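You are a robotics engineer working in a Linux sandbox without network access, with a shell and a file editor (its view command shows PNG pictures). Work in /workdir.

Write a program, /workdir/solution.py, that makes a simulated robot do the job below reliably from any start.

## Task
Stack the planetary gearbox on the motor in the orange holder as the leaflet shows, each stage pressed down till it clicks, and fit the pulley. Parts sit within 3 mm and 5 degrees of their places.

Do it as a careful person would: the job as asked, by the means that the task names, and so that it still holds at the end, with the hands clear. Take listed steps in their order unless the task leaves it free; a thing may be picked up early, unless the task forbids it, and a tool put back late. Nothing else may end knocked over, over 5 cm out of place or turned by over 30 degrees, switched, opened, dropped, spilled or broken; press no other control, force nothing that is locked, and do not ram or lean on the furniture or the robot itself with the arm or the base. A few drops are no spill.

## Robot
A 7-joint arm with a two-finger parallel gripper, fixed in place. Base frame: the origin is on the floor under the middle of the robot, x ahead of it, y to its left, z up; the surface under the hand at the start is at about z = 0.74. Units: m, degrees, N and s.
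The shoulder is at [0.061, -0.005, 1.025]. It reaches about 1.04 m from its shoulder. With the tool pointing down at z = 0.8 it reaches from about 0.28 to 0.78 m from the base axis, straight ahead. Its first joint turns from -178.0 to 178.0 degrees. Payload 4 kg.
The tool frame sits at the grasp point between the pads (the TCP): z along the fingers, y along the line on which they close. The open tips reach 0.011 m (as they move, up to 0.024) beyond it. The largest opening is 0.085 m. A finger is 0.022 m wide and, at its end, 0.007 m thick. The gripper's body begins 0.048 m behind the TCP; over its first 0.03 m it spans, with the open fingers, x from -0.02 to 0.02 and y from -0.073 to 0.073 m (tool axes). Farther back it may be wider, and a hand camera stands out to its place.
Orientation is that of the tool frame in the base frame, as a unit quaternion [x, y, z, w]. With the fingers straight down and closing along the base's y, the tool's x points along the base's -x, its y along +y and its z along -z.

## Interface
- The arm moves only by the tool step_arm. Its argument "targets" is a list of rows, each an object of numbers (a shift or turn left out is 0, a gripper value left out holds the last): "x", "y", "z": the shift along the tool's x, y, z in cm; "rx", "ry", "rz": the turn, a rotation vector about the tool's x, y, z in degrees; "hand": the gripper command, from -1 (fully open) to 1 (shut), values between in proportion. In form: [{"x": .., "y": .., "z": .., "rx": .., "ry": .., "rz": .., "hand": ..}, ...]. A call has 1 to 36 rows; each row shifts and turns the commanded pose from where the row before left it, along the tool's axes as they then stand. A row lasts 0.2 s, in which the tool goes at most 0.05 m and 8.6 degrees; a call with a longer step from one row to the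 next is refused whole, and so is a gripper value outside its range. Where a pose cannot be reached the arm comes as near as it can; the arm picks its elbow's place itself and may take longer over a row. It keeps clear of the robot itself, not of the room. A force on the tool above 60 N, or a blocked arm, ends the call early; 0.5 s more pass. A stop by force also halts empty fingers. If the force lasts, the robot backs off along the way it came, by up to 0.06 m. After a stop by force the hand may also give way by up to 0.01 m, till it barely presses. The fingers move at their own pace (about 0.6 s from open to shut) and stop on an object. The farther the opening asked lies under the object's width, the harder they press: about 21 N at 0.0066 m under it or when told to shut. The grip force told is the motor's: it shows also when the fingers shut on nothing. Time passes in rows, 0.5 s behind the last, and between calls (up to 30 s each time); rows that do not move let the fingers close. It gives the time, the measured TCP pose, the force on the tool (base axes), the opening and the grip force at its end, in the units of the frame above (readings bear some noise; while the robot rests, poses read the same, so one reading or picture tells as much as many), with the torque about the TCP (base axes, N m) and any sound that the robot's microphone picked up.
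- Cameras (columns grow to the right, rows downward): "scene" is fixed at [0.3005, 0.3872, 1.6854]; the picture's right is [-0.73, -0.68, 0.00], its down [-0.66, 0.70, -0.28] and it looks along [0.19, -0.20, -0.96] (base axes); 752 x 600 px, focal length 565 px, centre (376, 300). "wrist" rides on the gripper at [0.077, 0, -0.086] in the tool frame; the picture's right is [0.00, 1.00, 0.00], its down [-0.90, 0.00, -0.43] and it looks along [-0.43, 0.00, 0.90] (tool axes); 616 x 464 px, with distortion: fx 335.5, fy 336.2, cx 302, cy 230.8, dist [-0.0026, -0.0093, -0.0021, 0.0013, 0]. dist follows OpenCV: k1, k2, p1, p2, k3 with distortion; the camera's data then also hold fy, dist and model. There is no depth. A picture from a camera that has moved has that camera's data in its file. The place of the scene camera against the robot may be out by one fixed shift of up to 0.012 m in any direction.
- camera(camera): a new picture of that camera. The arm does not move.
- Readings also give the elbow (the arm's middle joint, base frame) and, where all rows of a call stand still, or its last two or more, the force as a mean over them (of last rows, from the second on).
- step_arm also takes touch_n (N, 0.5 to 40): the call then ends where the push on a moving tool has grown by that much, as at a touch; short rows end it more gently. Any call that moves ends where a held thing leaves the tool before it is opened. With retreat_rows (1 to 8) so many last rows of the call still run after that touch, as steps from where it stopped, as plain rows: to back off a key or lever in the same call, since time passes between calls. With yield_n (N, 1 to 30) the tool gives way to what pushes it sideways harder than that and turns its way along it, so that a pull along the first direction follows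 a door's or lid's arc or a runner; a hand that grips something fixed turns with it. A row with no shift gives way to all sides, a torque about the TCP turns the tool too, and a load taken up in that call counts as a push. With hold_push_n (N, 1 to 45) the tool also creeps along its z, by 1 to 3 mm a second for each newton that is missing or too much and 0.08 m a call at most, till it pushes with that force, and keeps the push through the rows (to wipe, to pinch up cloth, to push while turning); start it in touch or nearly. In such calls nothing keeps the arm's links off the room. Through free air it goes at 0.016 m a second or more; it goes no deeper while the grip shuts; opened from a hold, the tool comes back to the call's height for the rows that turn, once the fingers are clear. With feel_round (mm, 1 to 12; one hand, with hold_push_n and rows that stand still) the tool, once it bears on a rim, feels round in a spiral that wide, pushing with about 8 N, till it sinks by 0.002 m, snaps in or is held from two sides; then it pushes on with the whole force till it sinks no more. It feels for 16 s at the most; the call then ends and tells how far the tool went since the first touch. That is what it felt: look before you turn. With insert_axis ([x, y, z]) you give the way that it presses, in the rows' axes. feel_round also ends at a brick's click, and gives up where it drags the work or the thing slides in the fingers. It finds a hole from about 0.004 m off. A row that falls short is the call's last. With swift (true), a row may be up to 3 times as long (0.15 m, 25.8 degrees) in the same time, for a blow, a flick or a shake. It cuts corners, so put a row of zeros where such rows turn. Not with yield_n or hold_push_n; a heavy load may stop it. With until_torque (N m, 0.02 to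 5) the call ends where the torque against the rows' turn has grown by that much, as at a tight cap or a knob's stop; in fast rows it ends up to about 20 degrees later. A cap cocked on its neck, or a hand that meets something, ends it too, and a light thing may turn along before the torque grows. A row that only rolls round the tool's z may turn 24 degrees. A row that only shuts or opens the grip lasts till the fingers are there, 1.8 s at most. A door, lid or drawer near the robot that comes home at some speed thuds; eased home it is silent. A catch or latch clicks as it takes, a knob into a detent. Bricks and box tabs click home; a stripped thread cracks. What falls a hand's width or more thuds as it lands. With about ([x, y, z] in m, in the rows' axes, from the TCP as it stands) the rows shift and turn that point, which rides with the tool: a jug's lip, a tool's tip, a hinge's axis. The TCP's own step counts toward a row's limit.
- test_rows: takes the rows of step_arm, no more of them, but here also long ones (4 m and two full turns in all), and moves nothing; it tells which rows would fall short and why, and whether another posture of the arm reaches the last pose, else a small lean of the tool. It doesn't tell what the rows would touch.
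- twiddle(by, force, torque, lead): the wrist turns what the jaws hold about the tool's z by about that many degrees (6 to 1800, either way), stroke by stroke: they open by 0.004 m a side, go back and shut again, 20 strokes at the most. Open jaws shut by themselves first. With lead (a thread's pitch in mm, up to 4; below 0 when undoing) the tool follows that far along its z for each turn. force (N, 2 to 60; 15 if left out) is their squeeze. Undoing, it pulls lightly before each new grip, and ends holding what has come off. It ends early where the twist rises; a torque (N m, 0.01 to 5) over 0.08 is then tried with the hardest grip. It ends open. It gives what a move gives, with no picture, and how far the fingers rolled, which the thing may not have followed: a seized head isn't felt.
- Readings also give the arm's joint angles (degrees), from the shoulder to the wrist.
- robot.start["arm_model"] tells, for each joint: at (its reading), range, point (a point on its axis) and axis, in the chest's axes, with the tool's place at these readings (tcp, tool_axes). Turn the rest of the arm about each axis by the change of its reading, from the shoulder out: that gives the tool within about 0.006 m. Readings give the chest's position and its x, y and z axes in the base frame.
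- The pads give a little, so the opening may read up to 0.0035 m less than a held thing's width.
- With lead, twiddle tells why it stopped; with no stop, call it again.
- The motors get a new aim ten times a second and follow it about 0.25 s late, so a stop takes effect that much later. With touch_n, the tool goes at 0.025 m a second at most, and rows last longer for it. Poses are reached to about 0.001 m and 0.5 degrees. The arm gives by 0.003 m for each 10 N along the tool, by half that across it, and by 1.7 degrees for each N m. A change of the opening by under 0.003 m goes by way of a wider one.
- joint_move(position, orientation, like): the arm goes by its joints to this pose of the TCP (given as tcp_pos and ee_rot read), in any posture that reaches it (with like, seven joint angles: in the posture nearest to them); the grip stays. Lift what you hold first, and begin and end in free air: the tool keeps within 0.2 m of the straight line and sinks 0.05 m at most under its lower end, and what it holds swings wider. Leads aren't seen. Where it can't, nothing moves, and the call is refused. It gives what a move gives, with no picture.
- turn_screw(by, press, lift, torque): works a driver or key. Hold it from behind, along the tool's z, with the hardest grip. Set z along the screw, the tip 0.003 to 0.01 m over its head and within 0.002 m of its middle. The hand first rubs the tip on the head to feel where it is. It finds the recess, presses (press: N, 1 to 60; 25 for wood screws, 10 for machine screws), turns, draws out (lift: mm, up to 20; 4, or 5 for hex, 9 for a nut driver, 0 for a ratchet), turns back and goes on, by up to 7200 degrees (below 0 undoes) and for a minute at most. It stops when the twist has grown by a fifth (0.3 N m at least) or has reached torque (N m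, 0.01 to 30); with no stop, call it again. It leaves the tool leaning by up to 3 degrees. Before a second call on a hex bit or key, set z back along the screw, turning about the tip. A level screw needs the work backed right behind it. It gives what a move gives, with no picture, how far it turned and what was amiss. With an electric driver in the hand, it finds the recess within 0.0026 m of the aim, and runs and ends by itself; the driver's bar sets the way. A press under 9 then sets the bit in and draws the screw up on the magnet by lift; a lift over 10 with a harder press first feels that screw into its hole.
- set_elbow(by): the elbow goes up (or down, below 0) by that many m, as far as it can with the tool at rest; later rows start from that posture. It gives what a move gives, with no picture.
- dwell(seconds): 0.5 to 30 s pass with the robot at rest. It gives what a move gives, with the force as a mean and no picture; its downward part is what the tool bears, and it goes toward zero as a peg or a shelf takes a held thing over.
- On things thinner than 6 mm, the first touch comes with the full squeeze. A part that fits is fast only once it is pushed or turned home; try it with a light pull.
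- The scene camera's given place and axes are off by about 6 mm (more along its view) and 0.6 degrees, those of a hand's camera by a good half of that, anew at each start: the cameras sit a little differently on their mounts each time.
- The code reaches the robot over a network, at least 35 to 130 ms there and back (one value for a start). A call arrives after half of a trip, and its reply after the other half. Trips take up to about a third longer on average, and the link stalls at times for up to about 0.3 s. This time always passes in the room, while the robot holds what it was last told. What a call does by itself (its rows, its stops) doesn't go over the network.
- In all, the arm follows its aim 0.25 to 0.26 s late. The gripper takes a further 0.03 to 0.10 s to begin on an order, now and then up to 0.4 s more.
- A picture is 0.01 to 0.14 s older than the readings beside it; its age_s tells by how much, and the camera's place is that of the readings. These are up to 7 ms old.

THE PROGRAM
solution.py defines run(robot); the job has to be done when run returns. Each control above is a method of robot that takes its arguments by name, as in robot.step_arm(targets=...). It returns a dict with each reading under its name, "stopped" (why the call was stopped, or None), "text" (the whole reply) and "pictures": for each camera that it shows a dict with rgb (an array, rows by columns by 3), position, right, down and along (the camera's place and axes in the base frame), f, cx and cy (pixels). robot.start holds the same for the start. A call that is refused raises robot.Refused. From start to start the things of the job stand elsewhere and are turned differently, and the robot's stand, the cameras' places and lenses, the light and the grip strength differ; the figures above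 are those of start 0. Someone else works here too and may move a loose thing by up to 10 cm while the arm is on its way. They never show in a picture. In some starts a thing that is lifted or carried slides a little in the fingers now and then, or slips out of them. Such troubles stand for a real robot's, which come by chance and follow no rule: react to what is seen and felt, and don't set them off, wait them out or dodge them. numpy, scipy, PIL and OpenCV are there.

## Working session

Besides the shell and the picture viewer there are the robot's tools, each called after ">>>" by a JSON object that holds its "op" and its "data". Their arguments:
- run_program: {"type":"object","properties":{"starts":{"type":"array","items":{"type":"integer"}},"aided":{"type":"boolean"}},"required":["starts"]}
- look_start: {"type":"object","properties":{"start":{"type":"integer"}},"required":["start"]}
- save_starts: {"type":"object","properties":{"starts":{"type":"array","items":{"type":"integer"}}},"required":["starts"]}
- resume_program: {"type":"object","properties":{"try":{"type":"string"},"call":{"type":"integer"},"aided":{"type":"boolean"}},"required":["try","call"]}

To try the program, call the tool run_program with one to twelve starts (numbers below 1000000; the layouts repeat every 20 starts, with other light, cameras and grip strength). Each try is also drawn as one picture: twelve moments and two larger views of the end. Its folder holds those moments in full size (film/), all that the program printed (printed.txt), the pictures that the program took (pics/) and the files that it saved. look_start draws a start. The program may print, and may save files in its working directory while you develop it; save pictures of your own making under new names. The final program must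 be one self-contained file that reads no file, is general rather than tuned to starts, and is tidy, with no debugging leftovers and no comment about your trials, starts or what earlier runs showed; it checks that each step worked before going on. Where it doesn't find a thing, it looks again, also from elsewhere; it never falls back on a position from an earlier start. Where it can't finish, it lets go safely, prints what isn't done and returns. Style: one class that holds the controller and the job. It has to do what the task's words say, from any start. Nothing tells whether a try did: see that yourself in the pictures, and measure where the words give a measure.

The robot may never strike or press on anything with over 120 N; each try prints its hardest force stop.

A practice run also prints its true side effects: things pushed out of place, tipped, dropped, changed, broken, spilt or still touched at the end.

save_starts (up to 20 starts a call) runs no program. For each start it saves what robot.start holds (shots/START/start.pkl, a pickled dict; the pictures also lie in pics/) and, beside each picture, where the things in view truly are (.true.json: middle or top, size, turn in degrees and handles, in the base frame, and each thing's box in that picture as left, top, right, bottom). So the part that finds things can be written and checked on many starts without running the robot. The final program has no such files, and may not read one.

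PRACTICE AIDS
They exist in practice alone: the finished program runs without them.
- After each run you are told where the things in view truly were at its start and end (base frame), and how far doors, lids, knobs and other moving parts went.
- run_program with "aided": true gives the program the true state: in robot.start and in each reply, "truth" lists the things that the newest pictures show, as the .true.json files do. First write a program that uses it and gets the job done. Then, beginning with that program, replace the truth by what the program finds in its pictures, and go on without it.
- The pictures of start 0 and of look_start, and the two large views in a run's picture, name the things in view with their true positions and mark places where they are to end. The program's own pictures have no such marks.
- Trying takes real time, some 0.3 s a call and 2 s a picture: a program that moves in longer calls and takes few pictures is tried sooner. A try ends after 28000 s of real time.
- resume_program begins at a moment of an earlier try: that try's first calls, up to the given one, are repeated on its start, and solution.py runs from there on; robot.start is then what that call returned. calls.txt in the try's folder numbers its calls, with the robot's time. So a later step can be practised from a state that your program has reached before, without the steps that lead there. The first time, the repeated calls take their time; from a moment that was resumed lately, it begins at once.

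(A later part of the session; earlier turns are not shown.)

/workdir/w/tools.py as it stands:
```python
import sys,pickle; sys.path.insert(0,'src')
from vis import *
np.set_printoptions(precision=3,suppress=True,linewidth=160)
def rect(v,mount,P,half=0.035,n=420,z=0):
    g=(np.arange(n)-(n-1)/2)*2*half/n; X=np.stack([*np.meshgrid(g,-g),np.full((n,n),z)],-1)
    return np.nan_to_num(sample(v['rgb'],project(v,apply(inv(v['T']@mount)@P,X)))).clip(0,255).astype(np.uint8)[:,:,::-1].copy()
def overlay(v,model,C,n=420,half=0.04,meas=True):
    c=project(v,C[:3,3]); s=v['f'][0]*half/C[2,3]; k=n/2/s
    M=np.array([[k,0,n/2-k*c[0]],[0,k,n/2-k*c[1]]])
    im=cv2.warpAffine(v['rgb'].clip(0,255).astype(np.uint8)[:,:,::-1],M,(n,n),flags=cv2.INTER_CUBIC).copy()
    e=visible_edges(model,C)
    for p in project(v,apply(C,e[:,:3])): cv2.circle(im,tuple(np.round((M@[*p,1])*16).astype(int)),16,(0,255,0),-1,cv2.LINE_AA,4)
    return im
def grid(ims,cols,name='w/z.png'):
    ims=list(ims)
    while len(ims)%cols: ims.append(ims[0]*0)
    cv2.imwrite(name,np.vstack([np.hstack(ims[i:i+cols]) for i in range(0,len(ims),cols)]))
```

```bash
cd /workdir && cat > src/vis.py <<'E'
import itertools

import cv2
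import numpy as np
from numpy.linalg import inv, norm
from scipy.spatial.transform import Rotation

# Units are metres, degrees and newtons; twists hold radians. Poses are 4x4 matrices.

# ------------------------------------------------------------------ geometry


def pose(position, yaw=0.0):
    """Pose of an upright frame."""
    c, s = np.cos(np.radians(yaw)), np.sin(np.radians(yaw))
    return np.array([[c, -s, 0, position[0]], [s, c, 0, position[1]], [0, 0, 1, position[2]], [0, 0, 0, 1.0]])


def nudge(twist):
    """Pose made of a shift and a rotation vector."""
    T = np.eye(4)
    T[:3, :3] = Rotation.from_rotvec(twist[3:]).as_matrix()
    T[:3, 3] = twist[:3]
    return T


def twist_of(T):
    return np.r_[T[:3, 3], Rotation.from_matrix(T[:3, :3]).as_rotvec()]


def apply(T, points):
    return points @ T[:3, :3].T + T[:3, 3]


def yaw_of(T):
    return np.degrees(np.arctan2(T[1, 0], T[0, 0]))


def wrap(angle, period=360.0):
    return (angle + period / 2) % period - period / 2


def spread(limit, step):
    return np.arange(-round(limit / step), round(limit / step) + 1) * step


# -------------------------------------------------------------------- models
# A part's frame sits in the middle of its top face. An edge is a row of point (3),
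# normal (3, pointing off the face) and a flag that tells if a side wall hangs below it.


def circle_edges(radius, z=0.0, outward=1, wall=0, count=40):
    a = np.linspace(0, 2 * np.pi, count, endpoint=False)
    n = np.c_[np.cos(a), np.sin(a), 0 * a]
    return np.c_[n * radius + [0, 0, z], n * outward, np.full(count, wall)]


def polygon_edges(sides, apothem, half_length, z=0.0, outward=1, wall=0, count=15):
    t = np.linspace(-half_length, half_length, count)
    side = np.c_[t, 0 * t + apothem, 0 * t + z]
    turns = [pose([0, 0, 0], 360.0 * k / sides) for k in range(sides)]
    return np.vstack([np.c_[apply(T, side), np.tile(T[:3, 1] * outward, (count, 1)), np.full(count, wall)]
                      for T in turns])


def plate_edges(half=0.025, corner=0.006):
    arcs = circle_edges(corner, wall=1, count=16)[np.arange(16) % 4 > 0]
    arcs[:, :2] += np.sign(arcs[:, :2]) * (half - corner)
    return np.vstack([polygon_edges(4, half, half - corner, wall=1), arcs])


LEAFLET_HALF, LEAFLET_LENGTH = 0.21, 0.297
LEAFLET_SLOPE = np.array([0, 0.45, 0.893])


def leaflet_edges():
    """The leaflet's frame sits in the middle of its lower edge, with y to the back."""
    across, up = np.array([1.0, 0, 0]), LEAFLET_SLOPE
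    rows = [[*(t * across), *-up, 0] for t in spread(0.2, 0.02)]
    rows += [[*(s * LEAFLET_HALF * across + t * up), *(s * across), 0]
             for s in (-1, 1) for t in np.linspace(0.02, 0.28, 8)]
    return np.array(rows)


def whiteness(r, g, b):
    return np.minimum(np.minimum(r, g), b)


def stage_model(signal):
    edges = np.vstack([plate_edges(), circle_edges(0.0207, outward=-1), circle_edges(0.019)])
    return dict(edges=edges, posts=PINS, signal=signal, rings=[(0, 0.024, 1), (0.036, 0.042, -1)],
                height=0.020, width=0.050, period=90)


# posts: x, y, radius and height of what stands on the face; signal: what sets the face off
# from its surroundings; rings: a round pattern of that signal (from radius, to radius, weight).
PINS = [(0.0177, 0.0177, 0.0028, 0.007), (-0.0177, -0.0177, 0.0028, 0.007), (0, 0, 0.007, 0.007)]
MODELS = {
    "motor": dict(edges=plate_edges(), posts=PINS, signal=whiteness, rings=[(0.009, 0.023, 1), (0.036, 0.042, -1)],
                  height=0.080, width=0.050, period=90),
    "blue stage": stage_model(lambda r, g, b: b - (r + g) / 2),
    "red stage": stage_model(lambda r, g, b: r - g - np.abs(g - b)),
    "green stage": stage_model(lambda r, g, b: g - (r + b) / 2),
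    "output stage": dict(edges=np.vstack([plate_edges(), circle_edges(0.0113, 0.002, outward=-1)]),
                         posts=[(0, 0, 0.0078, 0.028)], signal=whiteness,
                         rings=[(0, 0.011, -0.4), (0.015, 0.024, 1), (0.036, 0.042, -0.6)],
                         height=0.020, width=0.050, period=90),
    "pulley": dict(edges=np.vstack([circle_edges(0.021, wall=1, count=60),
                                    polygon_edges(6, 0.0065, 0.0028, outward=-1, count=7)]),
                   posts=[], signal=lambda r, g, b: np.minimum(r, g),
                   rings=[(0, 0.005, -0.5), (0.009, 0.019, 1), (0.024, 0.030, -0.5)],
                   height=0.018, width=0.042, period=60),
}
LEAFLET = dict(edges=leaflet_edges(), signal=whiteness)

# -------------------------------------------------------------------- vision
# mount is the correction of the camera's given pose, in the camera's own frame.


def make_view(picture, rows=None):
    """A picture with its colour cast taken out, cut to its upper rows, and its camera's data."""
    rgb = picture["rgb"].astype(np.float32)
    pixels = rgb[::4, ::4].reshape(-1, 3) + 1
    cast = np.median(pixels / pixels.mean(1, keepdims=True), axis=0)
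    T = pose(picture["position"])
    T[:3, :3] = Rotation.from_matrix(np.c_[picture["right"], picture["down"], picture["along"]]).as_matrix()
    return dict(rgb=cv2.GaussianBlur(rgb / cast, (0, 0), 0.6)[:rows], T=T,
                f=np.array([picture["f"], picture.get("fy", picture["f"])]),
                c=np.array([picture["cx"], picture["cy"]]), dist=np.array(picture.get("dist", np.zeros(5))))


def project(view, points):
    """Pixels of points given in the camera's frame."""
    depth = np.maximum(points[..., 2], 1e-3)
    x, y = np.clip(points[..., 0] / depth, -1.5, 1.5), np.clip(points[..., 1] / depth, -1.5, 1.5)
    k1, k2, p1, p2, k3 = view["dist"]
    r = x * x + y * y
    g = 1 + r * (k1 + r * (k2 + r * k3))
    xy = np.stack([x * g + 2 * p1 * x * y + p2 * (r + 2 * x * x), y * g + p1 * (r + 2 * y * y) + 2 * p2 * x * y], -1)
    return xy * view["f"] + view["c"]


def sample(image, pixels):
    """Image values at pixels (of any shape); NaN outside the picture."""
    flat = pixels.reshape(-1, 2).astype(np.float32)
    grid = np.pad(flat, ((0, 512 - len(flat) % 512), (0, 0))).reshape(-1, 512, 2)
    values = cv2.remap(image, grid, None, cv2.INTER_LINEAR, borderValue=(np.nan,) * 4)
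    return values.reshape(-1, *image.shape[2:])[:len(flat)].reshape(pixels.shape[:-1] + image.shape[2:])


def signal_of(view, model):
    return model["signal"](*cv2.split(view["rgb"]))


def contrast(views, model, poses, mount, gap):
    """For each pose, how much the face's signal falls across the model's edges."""
    edges, poses = model["edges"], np.asarray(poses)
    probes = np.vstack([edges[:, :3] - gap * edges[:, 3:6], edges[:, :3] + gap * edges[:, 3:6]])
    score = np.zeros(len(poses))
    for view in views:
        signal = signal_of(view, model)
        for first in range(0, len(poses), 2000):
            C = inv(view["T"] @ mount) @ poses[first:first + 2000]
            values = sample(signal, project(view, probes @ C[:, :3, :3].transpose(0, 2, 1) + C[:, None, :3, 3]))
            fall = np.nan_to_num(values[:, :len(edges)] - values[:, len(edges):])
            score[first:first + 2000] += np.tanh(fall / 60).mean(1)
    return score / len(views)


def search(views, model, poses, mount, gap=0.001):
    return poses[int(np.argmax(contrast(views, model, poses, mount, gap)))]


def shifted(T, xs, ys, yaws):
    return [T @ pose([x, y, 0], yaw) for x, y, yaw in itertools.product(xs, ys, yaws)]


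def blobs(view, model, centre, radius, mount, count=4):
    """The places round centre, at its height, that look most like the model's round pattern."""
    cell = 0.0015
    axis = spread(radius + 0.042, cell)
    grid = np.stack([*np.meshgrid(axis, axis), np.zeros((len(axis),) * 2)], -1) + centre
    plan = sample(signal_of(view, model), project(view, apply(inv(view["T"] @ mount), grid)))
    seen = np.isfinite(plan)
    if not seen.any():
        return []
    r = np.hypot(*np.meshgrid(spread(0.042, cell), spread(0.042, cell)))
    masks = [((r >= low) & (r <= high), weight) for low, high, weight in model["rings"]]
    kernel = sum(weight * mask / mask.sum() for mask, weight in masks)
    response = cv2.filter2D(np.where(seen, plan, np.median(plan[seen])), -1, kernel)
    response[~seen | (norm(grid - centre, axis=2) > radius)] = 0
    peaks = np.argwhere((response == cv2.dilate(response, np.ones((21, 21)))) & (response > 12))
    return [grid[i, j] for i, j in sorted(peaks, key=lambda p: -response[p[0], p[1]])[:count]]


def visible_edges(model, in_camera):
    """The model's edges that are neither behind a post nor blurred into their own side wall."""
    edges = model["edges"]
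    ray = inv(in_camera)[:3, 3] - edges[:, :3]
    facing = (ray * edges[:, 3:6]).sum(1) / norm(ray, axis=1)
    keep = (edges[:, 6] == 0) | (facing < 0.01) | (facing > 0.14)
    for x, y, radius, height in model["posts"]:
        run = ray[:, :2] * ((height - edges[:, 2]) / ray[:, 2])[:, None]
        to_post = np.array([x, y]) - edges[:, :2]
        along = np.clip((to_post * run).sum(1) / ((run * run).sum(1) + 1e-12), 0, 1)
        keep &= norm(to_post - along[:, None] * run, axis=1) > radius
    return edges[keep]


def face_colour(view, model, in_camera):
    edges = model["edges"]
    colours = sample(view["rgb"], project(view, apply(in_camera, edges[:, :3] - 0.002 * edges[:, 3:6])))
    colours = colours[np.isfinite(colours[:, 0])]
    return np.median(colours, axis=0) if len(colours) else np.zeros(3, np.float32)


def measure_edges(view, model, in_camera, reach):
    """Seeks each edge within reach pixels. For those found it gives the model point, the
    pixels that it crosses per metre along the camera's axes, and its offset in pixels;
    last comes the share of the edges that lie where the model has them."""
    edges = visible_edges(model, in_camera)
    points = apply(in_camera, edges[:, :3])
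    normals = edges[:, 3:6] @ in_camera[:3, :3].T
    pixels = project(view, points)
    tangent = project(view, points + 1e-4 * np.cross(in_camera[:3, 2], normals)) - pixels
    across = np.c_[tangent[:, 1], -tangent[:, 0]] / (norm(tangent, axis=1)[:, None] + 1e-12)
    across *= np.sign(((project(view, points + 1e-4 * normals) - pixels) * across).sum(1))[:, None]
    steps = spread(reach + 1, 0.25)
    profile = sample(view["rgb"], pixels[:, None] + steps[:, None] * across[:, None])
    unlike = np.nan_to_num(norm(profile - face_colour(view, model, in_camera), axis=2))
    rise, steps = unlike[:, 6:] - unlike[:, :-6], steps[3:-3]
    best = (rise * np.exp(-0.5 * (steps / reach) ** 2)).argmax(1)
    strength = rise[np.arange(len(best)), best]
    peak = np.clip(rise - 0.6 * strength[:, None], 0, None) * (np.abs(steps - steps[best][:, None]) < 1.6)
    offset = (peak * steps).sum(1) / (peak.sum(1) + 1e-9)
    found = (strength > 12) & (np.abs(steps[best]) < reach) & np.isfinite(profile).all((1, 2))
    scaled = across * view["f"]
    slopes = np.c_[scaled, -(scaled * points[:, :2]).sum(1) / points[:, 2]] / points[:, 2:]
    return edges[found, :3], slopes[found], offset[found], np.mean(found & (np.abs(offset) < 1.0))


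UPRIGHT = np.array([0.1, 0.1, 0.1, 1e-6, 1e-6, 1])
ON_TABLE = np.array([0.1, 0.1, 3e-4, 1e-6, 1e-6, 1])
FIXED = np.full(6, 1e-7)


def fit(views, models, poses, mount, freedom, mount_freedom=FIXED, reaches=(4, 3, 2, 2, 2)):
    """Fits the poses of parts, and the camera's mount, to the edges in the views. A freedom is
    the spread of a twist. Each part also has a swell: the pixels by which blur and glare widen
    its face. Gives the poses, the mount and, by part and view, the share of edges in place."""
    start = [*poses, mount]
    now = list(start)
    prior = np.concatenate([np.r_[0.3 / freedom, 1.0]] * len(poses) + [0.3 / mount_freedom]) ** 2
    for reach in reaches:
        J, error, shares = [], [], np.zeros((len(poses), len(views)))
        for (i, model), (k, view) in itertools.product(enumerate(models), enumerate(views)):
            in_camera = inv(view["T"] @ now[-1]) @ now[i]
            points, slopes, offsets, shares[i, k] = measure_edges(view, model, in_camera, reach)
            if len(views) == 1 or shares[i, k] > 0.5 or (reach > 2 and len(points) > 0.4 * len(model["edges"])):
                local = slopes @ in_camera[:3, :3]
                rows = np.zeros((len(points), len(prior)))
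                rows[:, 7 * i:7 * i + 7] = np.c_[local, np.cross(points, local), np.ones(len(points))]
                rows[:, -6:] = -np.c_[slopes, np.cross(apply(in_camera, points), slopes)]
                J.append(rows)
                error.append(-offsets)
        if not J:
            break
        J, error, step = np.vstack(J), np.concatenate(error), np.zeros(len(prior))
        moved = np.concatenate([np.r_[twist_of(inv(a) @ b), 0] for a, b in zip(start, now)])[:-1]
        for _ in range(6):
            weighted = J.T * 0.2 / (1 + ((error + J @ step) / (0.25 * reach)) ** 2)
            step = -np.linalg.solve(weighted @ J + np.diag(prior), weighted @ error + prior * moved)
        now = [T @ nudge(step[7 * i:7 * i + 6]) for i, T in enumerate(now)]
    return now[:-1], now[-1], shares


def keyed(views, name, T, mount):
    """Of a square part's two quarter turns, the one that its pins or its hex shaft show,
    and by what factor it is the clearer one."""
    if name == "pulley":
        return T, np.inf
    if name == "output stage":
        edges = polygon_edges(6, 0.0052, 0.0018, z=0.028, count=5)
    else:
        edges = np.vstack([circle_edges(0.0022, 0.004, count=16) + [x, y, 0, 0, 0, 0, 0] for x, y, *_ in PINS[:2]])
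    turns, evidence = [T, T @ pose([0, 0, 0], 90)], np.full(2, 1e-6)
    lines = edges[:, None, :3] + spread(0.0009, 0.0003)[:, None] * edges[:, None, 3:6]
    for view, (k, turn) in itertools.product(views, enumerate(turns)):
        colours = sample(view["rgb"], project(view, apply(inv(view["T"] @ mount) @ turn, lines)))
        evidence[k] += np.nansum(np.diff(colours, axis=1) ** 2)
    return turns[int(evidence.argmax())], evidence.max() / evidence.min()


def detect(view, name, centre, radius, mount, freedom=ON_TABLE):
    """The likely poses of the named part round centre, each with its score, best first."""
    model, found = MODELS[name], []
    for place in blobs(view, model, np.asarray(centre, float), radius, mount):
        near = spread(0.0045, 0.0015)
        T = search([view], model, shifted(pose(place), near, near, np.arange(0, model["period"], 6)), mount)
        (T,), _, shares = fit([view], [model], [T], mount, freedom, reaches=(3, 2, 2))
        score = min(shares[0, 0], 2.5 * contrast([view], model, [T], mount, 0.001)[0])
        found.append((score, T))
    return sorted(found, key=lambda item: -item[0])


def orange_places(view, height):
    """Where things of the holder's colour and size stand at that height, likeliest first."""
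    hue, saturation, value = cv2.split(cv2.cvtColor(view["rgb"] / 255, cv2.COLOR_RGB2HSV))
    mask = ((hue > 12) & (hue < 32) & (saturation > 0.6) & (value > 0.3)).astype(np.uint8)
    count, labels, stats, centres = cv2.connectedComponentsWithStats(cv2.morphologyEx(mask, cv2.MORPH_OPEN, None))
    found = []
    for k in range(1, count):
        ray = view["T"][:3, :3] @ np.r_[(centres[k] - view["c"]) / view["f"], 1]
        depth = (height - view["T"][2, 3]) / min(ray[2], -1e-6)
        area, place = stats[k, cv2.CC_STAT_AREA] * (depth / view["f"][0]) ** 2, view["T"][:3, 3] + depth * ray
        if 2e-4 < area < 0.01 and 0.2 < norm(place[:2]) < 0.9:
            found.append((min(area, 0.002) * (saturation * value)[labels == k].mean() ** 2, place))
    return [place for _, place in sorted(found, key=lambda item: -item[0])]


def find_leaflet(views, foot):
    """The pose of the leaflet that stands somewhere behind foot, and its score."""
    outward = np.degrees(np.arctan2(foot[1], foot[0]))
    poses = [T for yaw in outward - 90 + spread(88, 4)
             for T in shifted(pose(foot, yaw), spread(0.3, 0.025), np.arange(0.04, 0.3, 0.012), [0])]
    T = search(views, LEAFLET, poses, np.eye(4), 0.015)
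    T = search(views, LEAFLET, shifted(T, spread(0.024, 0.004), spread(0.012, 0.003), spread(4, 1)), np.eye(4), 0.006)
    return T, contrast(views, LEAFLET, [T], np.eye(4), 0.012)[0]


def without_leaflet(view, leaflet, mount):
    """The view with the leaflet's drawings blanked out."""
    corners = np.array([[x, 0, 0] + t * LEAFLET_SLOPE for x in spread(0.19, 0.095) for t in (0.02, 0.1, 0.2, 0.29)])
    corners = apply(inv(view["T"] @ mount) @ leaflet, corners)
    pixels = project(view, corners[corners[:, 2] > 0.02]).astype(np.int32)
    rgb = view["rgb"].copy()
    if len(pixels) > 2:
        cv2.fillConvexPoly(rgb, cv2.convexHull(pixels), (np.nan,) * 3)
    return dict(view, rgb=rgb)
E
cat > w/t1.py <<'E'
from tools import *
import json,time
NM={'toothed pulley':'pulley','blue gear stage':'blue stage','red gear stage':'red stage','green gear stage':'green stage','output stage':'output stage','arm motor':'motor'}
ims=[]
for s in range(20):
    d=pickle.load(open(f'shots/{s}/start.pkl','rb')); v=make_view(d['pictures']['scene']); w=make_view(d['pictures']['wrist'],270)
    T={x['name']:x for x in json.load(open(f'shots/{s}/pics/000_scene.true.json'))['things']}
    o=orange_places(v,0.77); t=time.time()
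    Lf,sc=find_leaflet([v,w],np.r_[o[0][:2],0.74])
    out=f'{s} holder {o[0][:2]} n={len(o)} true {T.get("arm motor",{}).get("centre")} leaf {apply(Lf,np.array([0,.0965,0]))[:2]} {yaw_of(Lf):.0f} sc {sc:.2f} {T.get("planetary gearbox leaflet",{}).get("centre")} {T.get("planetary gearbox leaflet",{}).get("yaw")} t {time.time()-t:.1f}'
    print(out)
    im=d['pictures']['scene']['rgb'][:,:,::-1].copy()
    for p in project(v,apply(inv(v['T'])@Lf,LEAFLET['edges'][:,:3])): cv2.circle(im,tuple(p.astype(int)),4,(0,255,0),-1)
    ims.append(cv2.resize(im,(376,300),interpolation=cv2.INTER_AREA))
    w2=without_leaflet(w,Lf,np.eye(4)); line='    '
    for n,k in NM.items():
        c=np.r_[o[0][:2],0.74+MODELS[k]['height']]
        f=detect(w2,k,c,0.04 if k=='motor' else 0.4,np.eye(4),UPRIGHT*[1,1,.03,1,1,1])
        line+=k[:3]+': '+' '.join(f"{sc:.2f}"+('*' if n in T and norm(P[:2,3]-T[n]['centre'][:2])<0.012 else '') for sc,P in f[:3])+' | '
    print(line)
grid(ims,5)
E
time python3 w/t1.py
```

```text
0 holder [0.589 0.284] n=1 true None leaf [0.795 0.233] -90 sc 0.45 None None t 1.7
    pul: 0.54 0.39 0.35 | blu: 0.79* 0.19 0.15 | red: 0.74* 0.17 0.11 | gre: 0.13 0.12 0.08 | out: 1.00* 0.33 0.09 | mot:  | 
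1 holder [ 0.441 -0.19 ] n=1 true [0.438, -0.212, 0.785] leaf [ 0.571 -0.343] -136 sc 0.46 None None t 1.4
    pul: 0.62 0.09 0.09 | blu: 0.11 0.10 0.03 | red: 0.81* | gre: 0.12 0.11 0.03 | out: 1.00* 0.13 0.12 | mot:  | 
2 holder [ 0.279 -0.49 ] n=1 true [0.26, -0.51, 0.785] leaf [ 0.235 -0.691] 180 sc 0.34 [0.24, -0.685, 0.873] -180.0 t 1.3
    pul: 0.26 0.15 0.02 | blu:  | red:  | gre:  | out: 0.37 0.28 0.02 | mot:  | 
3 holder [ 0.473 -0.292] n=1 true None leaf [ 0.652 -0.406] -134 sc 0.37 None None t 1.4
    pul: 0.43 0.10 0.09 | blu: 0.21* 0.13 | red: 0.14 0.12 | gre:  | out: 0.99* 0.18 0.10 | mot:  | 
4 holder [ 0.306 -0.542] n=1 true None leaf [ 0.191 -0.73 ] -178 sc 0.48 None None t 1.3
    pul: 0.45 0.11 0.08 | blu: 0.21 0.11 | red: 0.12 | gre:  | out: 0.90* 0.36 0.18 | mot:  | 
5 holder [ 0.375 -0.252] n=1 true [0.403, -0.248, 0.785] leaf [ 0.523 -0.411] -136 sc 0.60 None None t 1.3
    pul: 0.99* 0.29 0.20 | blu: 0.15 0.14 0.12 | red: 0.16 0.13 0.13 | gre: 0.80* 0.05 | out: 0.42 0.36 0.14 | mot: 1.00* | 
6 holder [ 0.224 -0.531] n=1 true [0.21, -0.56, 0.785] leaf [ 0.161 -0.734] -176 sc 0.58 None None t 1.4
    pul: 0.98* 0.28 0.22 | blu: 0.15 0.13 0.10 | red: 0.74* 0.15 0.12 | gre: 0.58* 0.11 0.10 | out: 0.55* 0.45 0.09 | mot: 0.97* | 
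7 holder [0.585 0.335] n=1 true [0.601, 0.332, 0.785] leaf [0.693 0.509] -46 sc 0.44 None None t 1.4
    pul: 0.99* 0.26 0.21 | blu: 0.78* 0.10 0.10 | red: 0.82* 0.12 0.11 | gre: 0.80* 0.12 0.10 | out: 0.38 0.30 0.28 | mot: 0.48 0.10 | 
8 holder [0.517 0.308] n=1 true [0.53, 0.332, 0.785] leaf [0.586 0.488] -46 sc 0.40 [0.59, 0.491, 0.873] -46.0 t 1.3
    pul: 0.45 0.43 0.16 | blu: 0.84* | red: 0.16 0.15 0.12 | gre: 0.53* | out: 0.18 0.17 0.07 | mot:  | 
9 holder [ 0.379 -0.264] n=1 true [0.403, -0.248, 0.785] leaf [ 0.532 -0.384] -135 sc 0.38 [0.52, -0.38, 0.873] -134.0 t 1.5
    pul: 1.00* 0.30 0.24 | blu: 0.81* 0.27 0.11 | red: 0.19 0.11 0.10 | gre: 0.76* | out: 0.37 0.34 0.23 | mot: 1.00* 0.03 | 
10 holder [ 0.296 -0.495] n=2 true [0.26, -0.51, 0.785] leaf [ 0.286 -0.699] -177 sc 0.48 [0.286, -0.694, 0.873] -177.0 t 1.6
    pul: 0.48 0.19 0.11 | blu: 0.82* 0.26 0.11 | red: 0.80* 0.13 0.09 | gre: 0.67* 0.13 0.09 | out: 0.26 0.19 0.10 | mot: 1.00* | 
11 holder [ 0.472 -0.297] n=1 true None leaf [ 0.618 -0.418] -139 sc 0.43 None None t 1.4
    pul: 0.98* 0.38 0.29 | blu: 0.87* 0.09 0.08 | red: 0.13 0.11 0.03 | gre: 0.57* 0.03 | out: 0.42 0.29 0.15 | mot: 0.67 | 
12 holder [ 0.396 -0.23 ] n=1 true [0.403, -0.248, 0.785] leaf [ 0.472 -0.47 ] -135 sc 0.60 [0.47, -0.46, 0.873] -136.0 t 1.6
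    pul: 0.99* 0.31 0.15 | blu: 0.85* 0.39 0.21 | red: 0.78* 0.24 0.15 | gre: 0.77* 0.14 0.13 | out: 1.00* 0.42 0.09 | mot: 0.93* | 
13 holder [ 0.511 -0.277] n=1 true [0.509, -0.283, 0.785] leaf [ 0.64  -0.452] -135 sc 0.44 None None t 1.2
    pul: 0.34 0.19 0.15 | blu: 0.15 0.07 0.06 | red: 0.84* | gre: 0.15 0.07 0.02 | out: 0.33 0.25 0.20 | mot:  | 
14 holder [0.591 0.277] n=1 true [0.61, 0.26, 0.785] leaf [0.805 0.318] -92 sc 0.42 None None t 1.3
    pul: 0.99* 0.50 0.23 | blu: 0.79* 0.10 0.07 | red: 0.85* 0.13 0.13 | gre: 0.81* 0.13 0.12 | out: 0.33* 0.21 0.17 | mot:  | 
15 holder [ 0.446 -0.311] n=1 true None leaf [ 0.583 -0.406] -134 sc 0.35 None None t 1.4
    pul: 0.99* 0.39 0.28 | blu: 0.11 0.10 0.08 | red: 0.17 0.16 0.14 | gre: 0.89* 0.04 | out: 0.33 0.17 0.16 | mot:  | 
16 holder [0.527 0.441] n=1 true [0.49, 0.46, 0.785] leaf [0.582 0.616] 3 sc 0.45 None None t 1.4
    pul: 0.99* 0.35 0.05 | blu: 0.82* 0.07 0.06 | red: 0.15 0.14 0.11 | gre: 0.14 0.10 | out: 0.13 0.02 0.02 | mot:  | 
17 holder [0.597 0.247] n=1 true [0.601, 0.262, 0.785] leaf [0.745 0.38 ] -49 sc 0.49 [0.741, 0.374, 0.873] -48.0 t 1.2
    pul: 0.99* 0.36 0.02 | blu: 0.90* 0.29 0.10 | red: 0.12 0.12 0.11 | gre: 0.80* 0.07 | out: 1.00* 0.32 0.07 | mot:  | 
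18 holder [ 0.319 -0.455] n=1 true [0.31, -0.46, 0.785] leaf [ 0.33 -0.67] 180 sc 0.36 None None t 1.2
    pul: 0.38 0.09 0.09 | blu: 0.16 0.11 0.04 | red: 0.18 | gre: 0.06 | out: 0.80* 0.32 0.29 | mot:  | 
19 holder [ 0.268 -0.485] n=1 true None leaf [ 0.211 -0.701] -178 sc 0.40 None None t 1.4
    pul: 0.31 0.30 0.22 | blu: 0.78* | red: 0.14 0.12 0.11 | gre: 0.77* | out: 0.17 0.17 0.15 | mot:  | 
real	1m12.041s
user	1m6.800s
sys	0m5.115s
```

View /workdir/w/z.png

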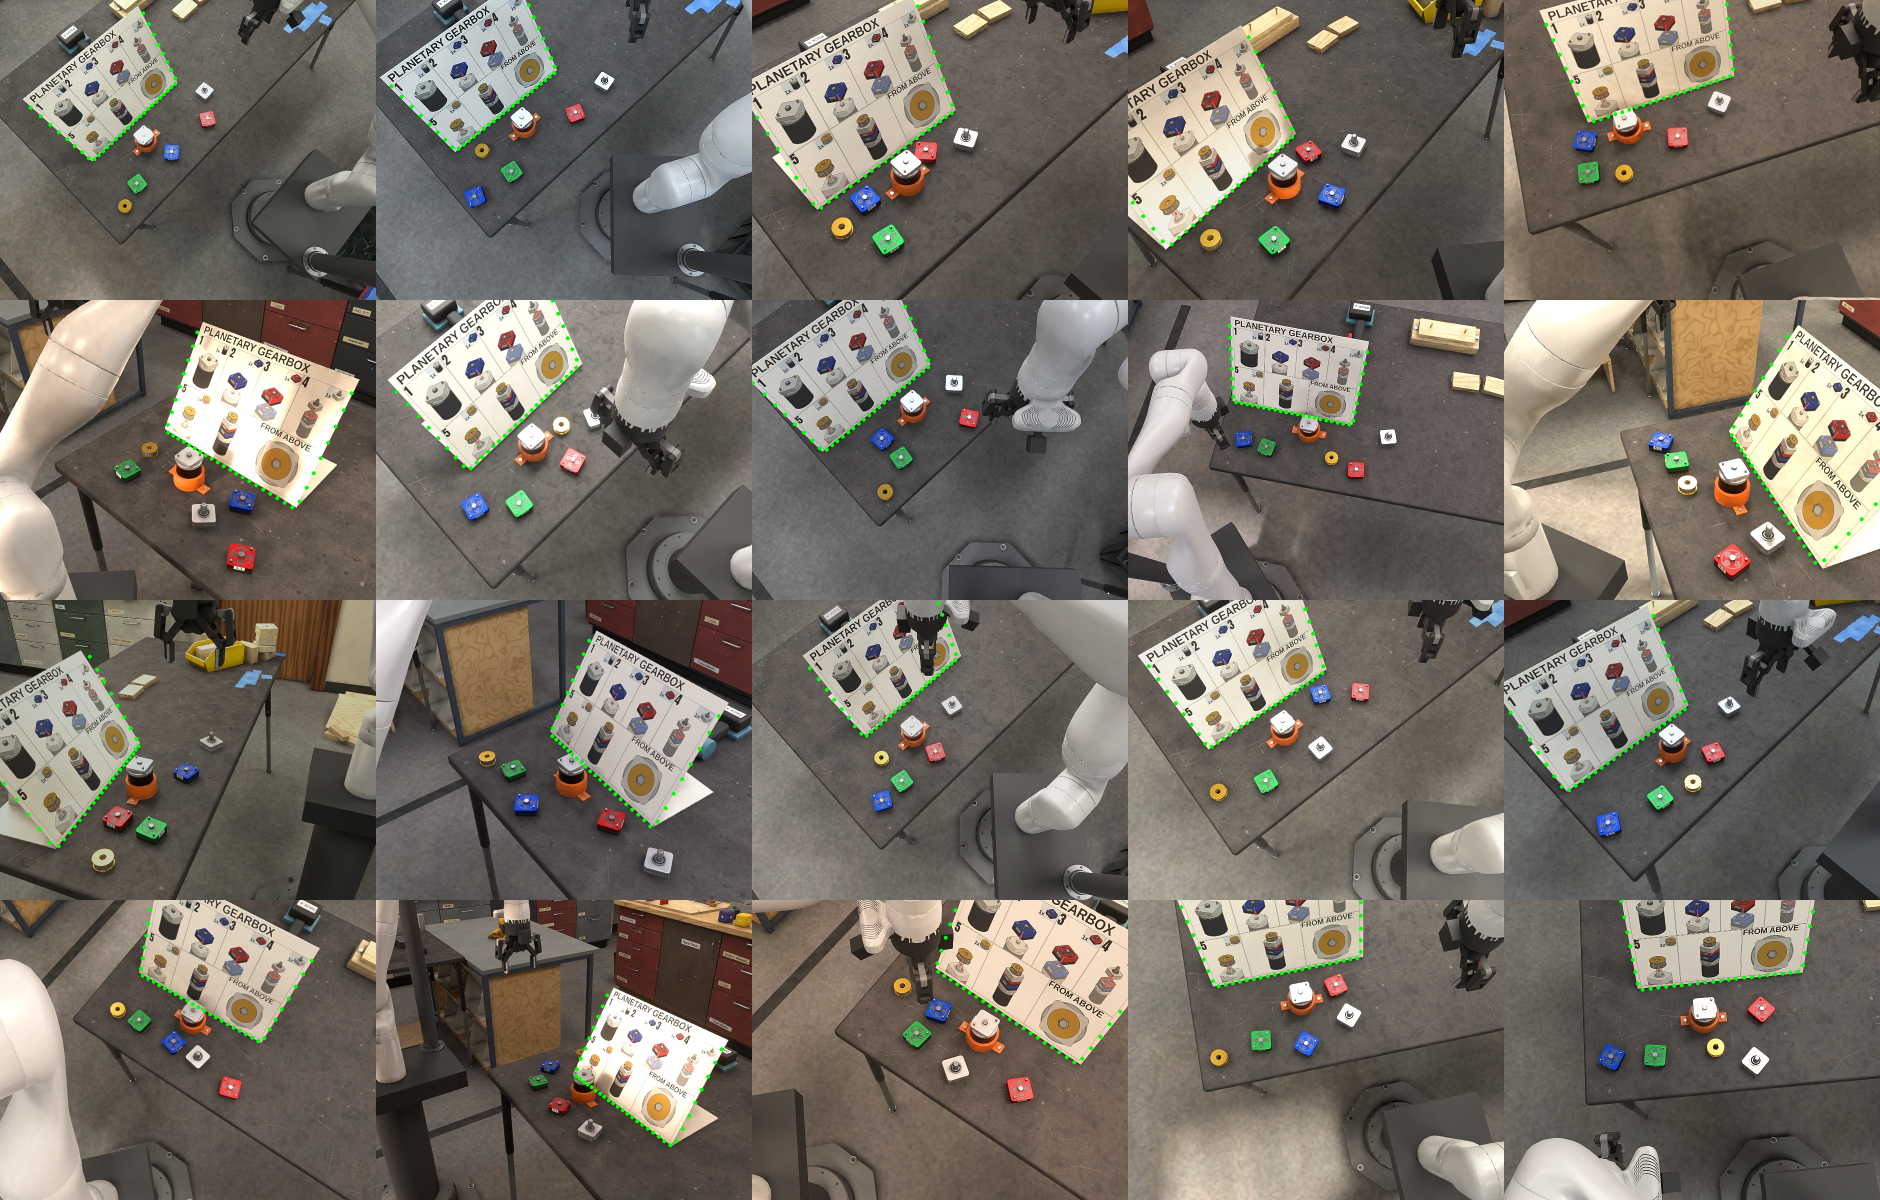

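```bash
cd /workdir && cat > src/job.py <<'E'


# ---------------------------------------------------------------- hand and arm

ORDER = ("blue stage", "red stage", "output stage", "pulley")
LOOSE = ORDER + ("green stage",)
TABLE_GUESS = 0.74
SHOULDER = np.array([0.06, 0.0, 1.025])
ARM_REACH, ARM_INNER, WRIST_TO_TCP = 0.725, 0.24, 0.31
FULL_OPENING = 0.085
FREE_ROWS = 272
FLIP = np.diag([1.0, -1.0, -1.0, 1.0])


def tool_down(position, heading):
    """The tool pointing down, with its camera side towards heading."""
    return pose(position, heading) @ FLIP


def azimuth(position):
    return np.degrees(np.arctan2(position[1] - SHOULDER[1], position[0] - SHOULDER[0]))


def roll_of(tool):
    """The last joint's angle for a tool that points down, with the elbow up."""
    return wrap(yaw_of(tool) - azimuth(tool[:3, 3]))


def in_reach(tool):
    """The tool's pose, drawn in or pushed out from the shoulder as far as the arm's reach asks."""
    wrist = tool[:3, 3] - WRIST_TO_TCP * tool[:3, 2] - SHOULDER
    radius = norm(wrist[:2])
    allowed = np.clip(radius, ARM_INNER, np.sqrt(max(ARM_REACH ** 2 - wrist[2] ** 2, ARM_INNER ** 2)))
    return pose(np.r_[wrist[:2] * (allowed / radius - 1), 0]) @ tool


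def tip_reach(opening):
    """How far the finger tips reach beyond the TCP."""
    return 0.05715 * np.sqrt(1 - (opening / 0.1143 - 0.087) ** 2) - 0.0330


def box_points(xs, ys, zs, step=0.012):
    axes = [np.linspace(a, b, int(np.ceil(abs(b - a) / step)) + 1) for a, b in (xs, ys, zs)]
    return np.stack(np.meshgrid(*axes), -1).reshape(-1, 3)


def hand_points(opening):
    """Points that fill the fingers, the gripper and its camera, in the tool's frame."""
    inner, tip = opening / 2, tip_reach(opening)
    finger = np.vstack([box_points((-0.011, 0.011), (inner, inner + 0.008), (tip - 0.038, tip), 0.008),
                        box_points((-0.016, 0.016), (inner, inner + 0.027), (-0.048, tip - 0.038)),
                        box_points((-0.02, 0.02), (0, 0.064 + 0.11 * opening), (-0.095, -0.048))])
    body = [[0.045 * np.cos(a), 0.045 * np.sin(a), z] for a in np.arange(16) * np.pi / 8
            for z in np.arange(-0.085, -0.3, -0.02)]
    return np.vstack([finger, finger * [1, -1, 1], body,
                      box_points((0.06, 0.105), (-0.018, 0.018), (-0.12, -0.074), 0.02),
                      box_points((0.04, 0.08), (-0.047, 0.047), (-0.19, -0.14), 0.025),
                      box_points((-0.07, -0.04), (-0.018, 0.018), (-0.15, -0.10), 0.02)])


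def block_distance(points, top, half, corner):
    """Distance of points from an upright block with round corners that reaches down from the pose top."""
    local = apply(inv(top), points)
    beyond = np.abs(local[..., :2]) - (half - corner)
    sideways = norm(np.maximum(beyond, 0), axis=-1) + np.minimum(beyond.max(-1), 0) - corner
    return np.maximum(sideways, local[..., 2])


def leaflet_distance(points, leaflet):
    x, y, z = np.moveaxis(apply(inv(leaflet), points), -1, 0)
    front = z * LEAFLET_SLOPE[1] - y * LEAFLET_SLOPE[2]
    return np.max([front, np.abs(x) - LEAFLET_HALF, z - LEAFLET_LENGTH * LEAFLET_SLOPE[2], y - 0.2], axis=0)


def line(start, end, step, turn):
    """Poses along the straight way from start to end, at most step and turn apart."""
    shift, rotation = end[:3, 3] - start[:3, 3], twist_of(inv(start) @ end)[3:]
    count = int(np.ceil(max(norm(shift) / step, np.degrees(norm(rotation)) / turn, 1e-9)))
    return [pose(shift * t) @ start @ nudge(np.r_[0, 0, 0, rotation * t]) for t in np.arange(1, count + 1) / count]


def sweep(start, end, step, turn):
    """Like line, but round the shoulder, and turning the way that keeps the last joint in its range."""
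    def polar(T):
        return np.array([norm(T[:2, 3] - SHOULDER[:2]), azimuth(T[:3, 3]), T[2, 3], roll_of(T)])

    def lean(T):
        return twist_of(inv(tool_down(T[:3, 3], yaw_of(T))) @ T)

    a, b = polar(start), polar(end)
    length = norm([b[0] - a[0], np.radians(b[1] - a[1]) * max(a[0], b[0]), b[2] - a[2]])
    angle = abs(b[1] + b[3] - a[1] - a[3]) + np.degrees(norm(lean(end) - lean(start)))
    count = int(np.ceil(max(length / step, angle / turn, 1e-9)))
    poses = []
    for t in np.arange(1, count + 1) / count:
        radius, around, z, roll = a + t * (b - a)
        position = apply(pose([*SHOULDER[:2], z], around), np.array([radius, 0, 0]))
        poses.append(tool_down(position, around + roll) @ nudge(lean(start) + t * (lean(end) - lean(start))))
    return poses


class Trouble(Exception):
    """A step did not work."""


class GearboxJob:
    """Finds the parts, stacks them on the motor and checks each one."""

    def __init__(self, robot):
        self.robot = robot
        self.read(robot.start)
        self.mount = np.eye(4)
        self.table = TABLE_GUESS
        self.motor = self.leaflet = None
        self.parts = {}
        self.fitted = []
        self.held = None

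    # ------------------------------------------------------------------ motion

    def read(self, reply):
        self.reply = reply
        self.tool = pose(reply["tcp_pos"])
        self.tool[:3, :3] = Rotation.from_quat(reply["ee_rot"]).as_matrix()
        self.opening = reply["width"]
        return reply

    def step(self, rows, **options):
        return self.read(self.robot.step_arm(targets=rows, **options))

    def follow(self, poses, **options):
        """Runs through the poses and comes to rest; gives why it was stopped, or None."""
        rows, last = [], self.tool
        for T in poses:
            twist = twist_of(inv(last) @ T)
            values = np.r_[100 * twist[:3], np.degrees(twist[3:])]
            rows.append({key: float(value) for key, value in zip(("x", "y", "z", "rx", "ry", "rz"), values)})
            last = T
        rows += [{}] * 2
        for first in range(0, len(rows), 36):
            if self.step(rows[first:first + 36], **options)["stopped"]:
                break
        return self.reply["stopped"]

    def glide(self, target, step=0.015, **options):
        return self.follow(line(self.tool, target, step, 5), **options)

    def miss(self, target):
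        """How far the tool is off the target, sideways and along its axis."""
        twist = twist_of(inv(target) @ self.tool)
        return norm(twist[:2]), abs(twist[2]), np.degrees(norm(twist[3:]))

    def settle(self, target, within, tries=8):
        """Corrects the tool's pose until it is within that distance of the target, sideways."""
        for _ in range(tries):
            sideways, along, angle = self.miss(target)
            if sideways < within and along < 0.0012 and angle < 0.6:
                break
            self.check(self.glide(target))

    def check(self, stopped):
        if stopped:
            raise Trouble(stopped)

    def open_to(self, opening):
        self.step([{"hand": float(np.clip(1 - 2 * opening / FULL_OPENING, -1, 1))}])

    def stack_top(self):
        """Pose of the top face of the uppermost stage, or of the motor."""
        return self.motor @ pose([0, 0, sum(MODELS[name]["height"] for name in self.fitted if name != "pulley")])

    def clearance(self, tools, opening, ignore=()):
        """The least distance between the hand, with what it holds, and the things around."""
        points = hand_points(opening)
        if self.held:
            half = MODELS[self.held]["width"] / 2
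            points = np.vstack([points, apply(self.grip, box_points((-half, half), (-half, half), (-0.02, 0)))])
        points = np.array([apply(T, points) for T in tools])
        blocks = [(T @ pose([0, 0, max([0] + [post[3] for post in MODELS[name]["posts"]])]),
                   MODELS[name]["width"] / 2, 0.021 if name == "pulley" else 0.006)
                  for name, T in self.parts.items() if name not in ignore]
        if self.motor is not None and "stack" not in ignore:
            foot = self.motor @ pose([0, 0, -MODELS["motor"]["height"]])
            blocks += [(foot @ pose([0, 0, 0.047]), 0.039, 0.039), (self.stack_top() @ pose([0, 0, 0.007]), 0.033, 0.033)]
            blocks += [(foot @ pose([side, 0, 0.01]), 0.011, 0.0) for side in (-0.05, 0.05)]
            if "output stage" in self.fitted:
                blocks.append((self.stack_top() @ pose([0, 0, 0.028]), 0.021, 0.021))
        distances = [block_distance(points, *block).min() for block in blocks]
        if self.leaflet is not None:
            distances.append(leaflet_distance(points, self.leaflet).min())
        return min(distances, default=1.0)

    def route(self, target, height, step):
        def raised(T):
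            return in_reach(pose([0, 0, max(0, height - T[2, 3])]) @ T)

        up, over = raised(self.tool), raised(target)
        rise = line(self.tool, up, step, 7) if height > self.tool[2, 3] + 0.001 else []
        sink = line(over, target, step, 7) if height > target[2, 3] + 0.001 else []
        across = [in_reach(T) for T in sweep(up if rise else self.tool, over if sink else target, step, 7)]
        return rise, across, sink

    def travel(self, target):
        """Goes to the target by the lowest way that keeps clear of everything."""
        step = 0.025 if self.held else 0.035
        margin = min(0.02, self.clearance([self.tool], self.opening), self.clearance([target], self.opening)) - 0.002
        for height in np.arange(self.table + 0.06, self.table + 0.37, 0.02):
            if self.clearance(self.route(target, height, 0.012)[1], self.opening) > margin:
                break
        self.check(self.follow(sum(self.route(target, height, step), [])))
        if self.miss(target)[0] > 0.02:
            raise Trouble("the arm fell short of its aim")

    # ------------------------------------------------------------------ looking

    def look(self, rows=FREE_ROWS):
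        return make_view(self.robot.camera(camera="wrist")["pictures"]["wrist"], rows)

    def table_view(self):
        view = self.look()
        return view if self.leaflet is None else without_leaflet(view, self.leaflet, self.mount)

    def view_pose(self, point, heading, height, ahead=0.05, lean=(0, 0)):
        """A tool pose that has point that far ahead of the TCP, on the camera's side, and that far below it."""
        return in_reach(tool_down(point, heading) @ nudge(np.radians([0, 0, 0, *lean, 0])) @ pose([-ahead, 0, -height]))

    def take_posture(self, target):
        """Brings the arm above the leaflet's height, and then to the target with the elbow up."""
        self.check(self.glide(in_reach(pose([0, 0, max(0, self.table + 0.37 - self.tool[2, 3])]) @ self.tool), 0.03))
        like = [azimuth(target[:3, 3]), 30, 0, 55, 0, 95, roll_of(target)]
        try:
            self.read(self.robot.joint_move(position=target[:3, 3].tolist(), like=[float(a) for a in like],
                                            orientation=Rotation.from_matrix(target[:3, :3]).as_quat().tolist()))
        except self.robot.Refused as refusal:
            print("REFUSED", refusal)
            self.travel(target)

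    def note_parts(self, view, centre, radius, names):
        for name in names:
            found = detect(view, name, [*centre[:2], self.table + MODELS[name]["height"]], radius, self.mount,
                           UPRIGHT * [1, 1, 0.02, 1, 1, 1])
            found = [T for score, T in found if score > 0.65]
            if found:
                self.parts[name] = found[0]

    def survey(self):
        """Finds the motor, the leaflet and the loose parts from above."""
        scene = make_view(self.robot.start["pictures"]["scene"])
        place = orange_places(scene, self.table + 0.03)[0]
        views = []
        for roll in (0, -50, 50):
            target = in_reach(tool_down([*place[:2], self.table + 0.35], azimuth(place) + roll))
            if views:
                self.travel(target)
            else:
                self.take_posture(target)
            views.append(self.look())
        top = [*place[:2], self.table + MODELS["motor"]["height"]]
        found = [item for view in views for item in detect(view, "motor", top, 0.06, self.mount, UPRIGHT * [1, 1, 0.03, 1, 1, 1])]
        score, self.motor = max(found, key=lambda item: item[0])
        self.leaflet, _ = find_leaflet([scene] + views, np.r_[self.motor[:2, 3], self.table])
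        for view in views:
            self.note_parts(without_leaflet(view, self.leaflet, self.mount), self.motor[:3, 3], 0.42,
                            [name for name in LOOSE if name not in self.parts])
        return views

    def calibrate(self, views):
        """Views the motor from all round to learn how the camera sits on the hand, and the motor's exact pose."""
        centre = self.motor[:3, 3]
        for roll, height, ahead, lean in ((120, 0.06, 0.05, (0, 0)), (70, 0.09, 0.02, (18, 0)), (30, 0.05, 0.04, (0, 0)),
                                          (0, 0.09, 0.04, (0, -15)), (-60, 0.06, 0.05, (0, 0)),
                                          (-70, 0.09, 0.02, (-18, 0)), (-130, 0.05, 0.04, (0, 0))):
            target = self.view_pose(centre, azimuth(centre) + roll, height, ahead, lean)
            while self.clearance([target], self.opening) < 0.02:
                target = in_reach(pose([0, 0, 0.01]) @ target)
            self.travel(target)
            views.append(self.look())
        names = ["motor", *self.parts]
        poses, self.mount, shares = fit(views, [MODELS[name] for name in names], [self.motor, *self.parts.values()],
                                        self.mount, UPRIGHT, np.r_[[0.004] * 3, [0.007] * 3], (12, 8, 6, 4, 3, 2, 2, 2))
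        self.parts = dict(zip(names[1:], poses[1:]))
        self.motor, clear = keyed(views[-7:], "motor", poses[0], self.mount)
        self.table = self.motor[2, 3] - MODELS["motor"]["height"]
        print("calib", twist_of(self.mount) * 1000, self.table, clear, np.round(shares[0], 2))

    # ------------------------------------------------------------------ picking

    def grasp_for(self, name):
        """The tool pose with the most room for taking the part, and the opening for it."""
        model, part = MODELS[name], self.parts[name]
        opening = model["width"] + 0.016
        place = [*part[:2, 3], self.table + 0.004 + tip_reach(model["width"])]
        best = None
        for turn in np.arange(0, 360, 15 if name == "pulley" else 90):
            grasp = tool_down(place, yaw_of(part) + turn)
            room = self.clearance([pose([0, 0, z]) @ grasp for z in (0, 0.02, 0.04, 0.06)], opening, [name])
            roll = abs(roll_of(grasp))
            merit = min(room, 0.02) - 2e-5 * roll - 3e-4 * max(0, roll - 135)
            if roll < 165 and (best is None or merit > best[0]):
                best = merit, room, grasp
        print("grasp", name, "room", round(best[1], 4), "roll", round(roll_of(best[2])))
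        return best[2], opening

    def close_view(self, name, heading, height, ahead):
        """Looks at a loose part from near by, and notes its pose if it is still in view."""
        target = self.view_pose(self.parts[name][:3, 3], heading, height, ahead)
        while self.clearance([target], self.opening) < 0.008:
            target = in_reach(pose([0, 0, 0.01]) @ target)
        self.travel(target)
        view = self.table_view()
        centre = [*self.parts[name][:2, 3], self.table + MODELS[name]["height"]]
        found = detect(view, name, centre, 0.13, self.mount)
        if not found or found[0][0] < 0.65:
            raise Trouble(f"the {name} is not where it was")
        self.parts[name] = found[0][1]
        return view

    def pick(self, name):
        model = MODELS[name]
        grasp, opening = self.grasp_for(name)
        self.open_to(opening)
        views = [self.close_view(name, yaw_of(grasp), 0.07, 0.055)]
        grasp, opening = self.grasp_for(name)
        views.append(self.close_view(name, yaw_of(grasp), 0.055, 0.02))
        self.parts[name], clear = keyed(views, name, self.parts[name], self.mount)
        print("keyed", name, clear)
        grasp, opening = self.grasp_for(name)
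        self.travel(in_reach(pose([0, 0, 0.03]) @ grasp))
        self.settle(in_reach(pose([0, 0, 0.03]) @ grasp), 0.0015)
        self.check(self.glide(grasp, 0.005, touch_n=8))
        self.settle(grasp, 0.001)
        self.look(None)
        self.step([{"hand": 1}])
        if abs(self.opening - model["width"]) > 0.004:
            raise Trouble(f"the fingers missed the {name}")
        self.held, self.grip = name, inv(self.tool) @ self.parts.pop(name)
        self.measure_grip(self.look(None))
        self.check(self.glide(in_reach(pose([0, 0, 0.035]) @ self.tool), 0.008))

    def measure_grip(self, view):
        """Measures how the held part sits between the fingers."""
        model = MODELS[self.held]
        before = self.grip
        slides = [nudge(np.r_[x, 0, z, 0, 0, 0]) @ self.grip for x in spread(0.008, 0.001) for z in spread(0.008, 0.001)]
        T = search([view], model, [self.tool @ T for T in slides], self.mount)
        (T,), _, shares = fit([view], [model], [T], self.mount, np.array([0.01, 0.01, 0.01, 0.1, 0.1, 0.2]))
        self.grip = inv(self.tool) @ T
        print("grip", self.held, np.round(self.grip[:3, 3] * 1000, 2), "change", np.round(twist_of(self.grip @ inv(before))[3:] * 57.3, 2), np.round((self.grip - before)[:3, 3] * 1000, 2), np.round(shares[0], 2), self.opening)

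    # ------------------------------------------------------------------ fitting

    def seat(self, name):
        """The pose in which the held part belongs, of its like turns the handiest."""
        rise = MODELS[name]["height"] + (0.002 if name == "pulley" else 0)
        seats = [self.stack_top() @ pose([0, 0, rise], turn) for turn in range(0, 360, 60 if name == "pulley" else 180)]
        return min(seats, key=lambda T: abs(abs(roll_of(T @ inv(self.grip))) - 60))
E
cat > src/dev.py <<'E'


# ======================= DEV ONLY
import pickle, traceback
np.set_printoptions(precision=2, suppress=True, linewidth=170)
class Spy:
    def __init__(s, robot):
        s.r = robot; s.start = robot.start; s.Refused = robot.Refused; s.log = []; s.last = robot.start; s.truth = {}; s.n = 0; s.job = None
        s.eat(robot.start)
    def eat(s, r):
        for x in r.get('truth') or []: s.truth[x['name']] = x
    def __getattr__(s, name):
        def f(**kw):
            r = getattr(s.r, name)(**kw); s.eat(r); s.n += 1
            if name == 'camera':
                j = s.job
                st = sys._getframe(1); names = []
                while st is not None and len(names) < 4: names.append(st.f_code.co_name); st = st.f_back
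                s.log.append((names[1] + '/' + names[2], dict(pictures=r['pictures'], truth=r.get('truth'), tool=j.tool.copy(), mount=j.mount.copy(), held=j.held,
                    grip=getattr(j, 'grip', None), motor=j.motor, parts=dict(j.parts), fitted=list(j.fitted), leaflet=j.leaflet, table=j.table, n=s.n, width=j.opening)))
            elif 'text' in r:
                extra = [l for l in r['text'].split('\n') if not l.startswith(('t:', 'tcp_pos', 'ee_rot', 'force', 'mean force', 'wrist_torque', 'width', 'finger_force', 'joint', 'elbow', 'chest'))]
                if extra: print('   [%d t=%.1f]' % (s.n, r.get('t', -1)), ' | '.join(extra))
            return r
        return f
import sys
E
cat > src/exp1.py <<'E'
def run(robot):
    spy = Spy(robot); j = GearboxJob(spy); spy.job = j
    def show(tag, seat):
        e = twist_of(inv(seat) @ j.tool @ j.grip)
        print(tag, 'pos', e[:3]*1000, 'rot', np.degrees(e[3:]), 'F', j.reply.get('mean force', j.reply['force']), 'T', j.reply['wrist_torque'], 'w', j.opening, j.reply['finger_force'], 'n', spy.n)
    try:
        views = j.survey(); print('joints', j.reply['joint angles'], list(j.parts))
        j.calibrate(views)
        print('motor', j.motor[:3,3]*1000, yaw_of(j.motor), spy.truth.get('arm motor'))
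        for k, T in j.parts.items(): print(k, T[:3,3]*1000, yaw_of(T))
        for name in ORDER:
            for attempt in range(3):
                try:
                    j.pick(name)
                    seat = j.seat(name); post = 0.026 if name == 'pulley' else 0.007
                    tool = seat @ inv(j.grip)
                    j.travel(pose([0,0,post+0.02]) @ tool @ pose([-0.05,0,0]))
                    v = j.look(None); j.measure_grip(v)
                    under = j.fitted[-1] if j.fitted else 'motor'
                    (T,), _, sh = fit([dict(v, rgb=v['rgb'][:220])], [MODELS[under]], [j.stack_top()], j.mount, ON_TABLE)
                    print('top', twist_of(inv(j.stack_top()) @ T)*[1e3,1e3,1e3,57.3,57.3,57.3], sh)
                    j.travel(pose([0,0,post+0.02]) @ seat @ inv(j.grip))
                    j.measure_grip(j.look(None))
                    break
                except Trouble as t:
                    print('TROUBLE', t)
                    if j.held: j.parts[name] = pose([*j.tool[:2,3], 0.76], yaw_of(j.tool @ j.grip))
                    j.held = None; j.open_to(0.07)
            hover = pose([0,0,post+0.003]) @ seat @ inv(j.grip)
            j.glide(hover, 0.005); j.settle(hover, 0.0004); show('hover', seat)
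            for i in range(int(post*1000)+22):
                j.step([dict(z=0.1), {}, {}]); show('  down', seat)
                if j.reply['mean force'][2] > 42 or 'click' in j.reply['text']: break
            j.measure_grip(j.look(None)); show('end', seat)
            j.open_to(0.066); j.held = None; j.fitted.append(name)
            j.glide(pose([0,0,0.06]) @ j.tool); j.look(None)
            print([x for x in spy.log[-1][1]['truth'] if x['name'][:3] in (name[:3], 'too' if name == 'pulley' else '')])
    except Exception: traceback.print_exc(file=sys.stdout)
    pickle.dump(spy.log, open('log.pkl', 'wb'))
E
cat src/vis.py src/job.py src/dev.py src/exp1.py > solution.py; python3 -c "import solution"
```

```text
(no output)
```

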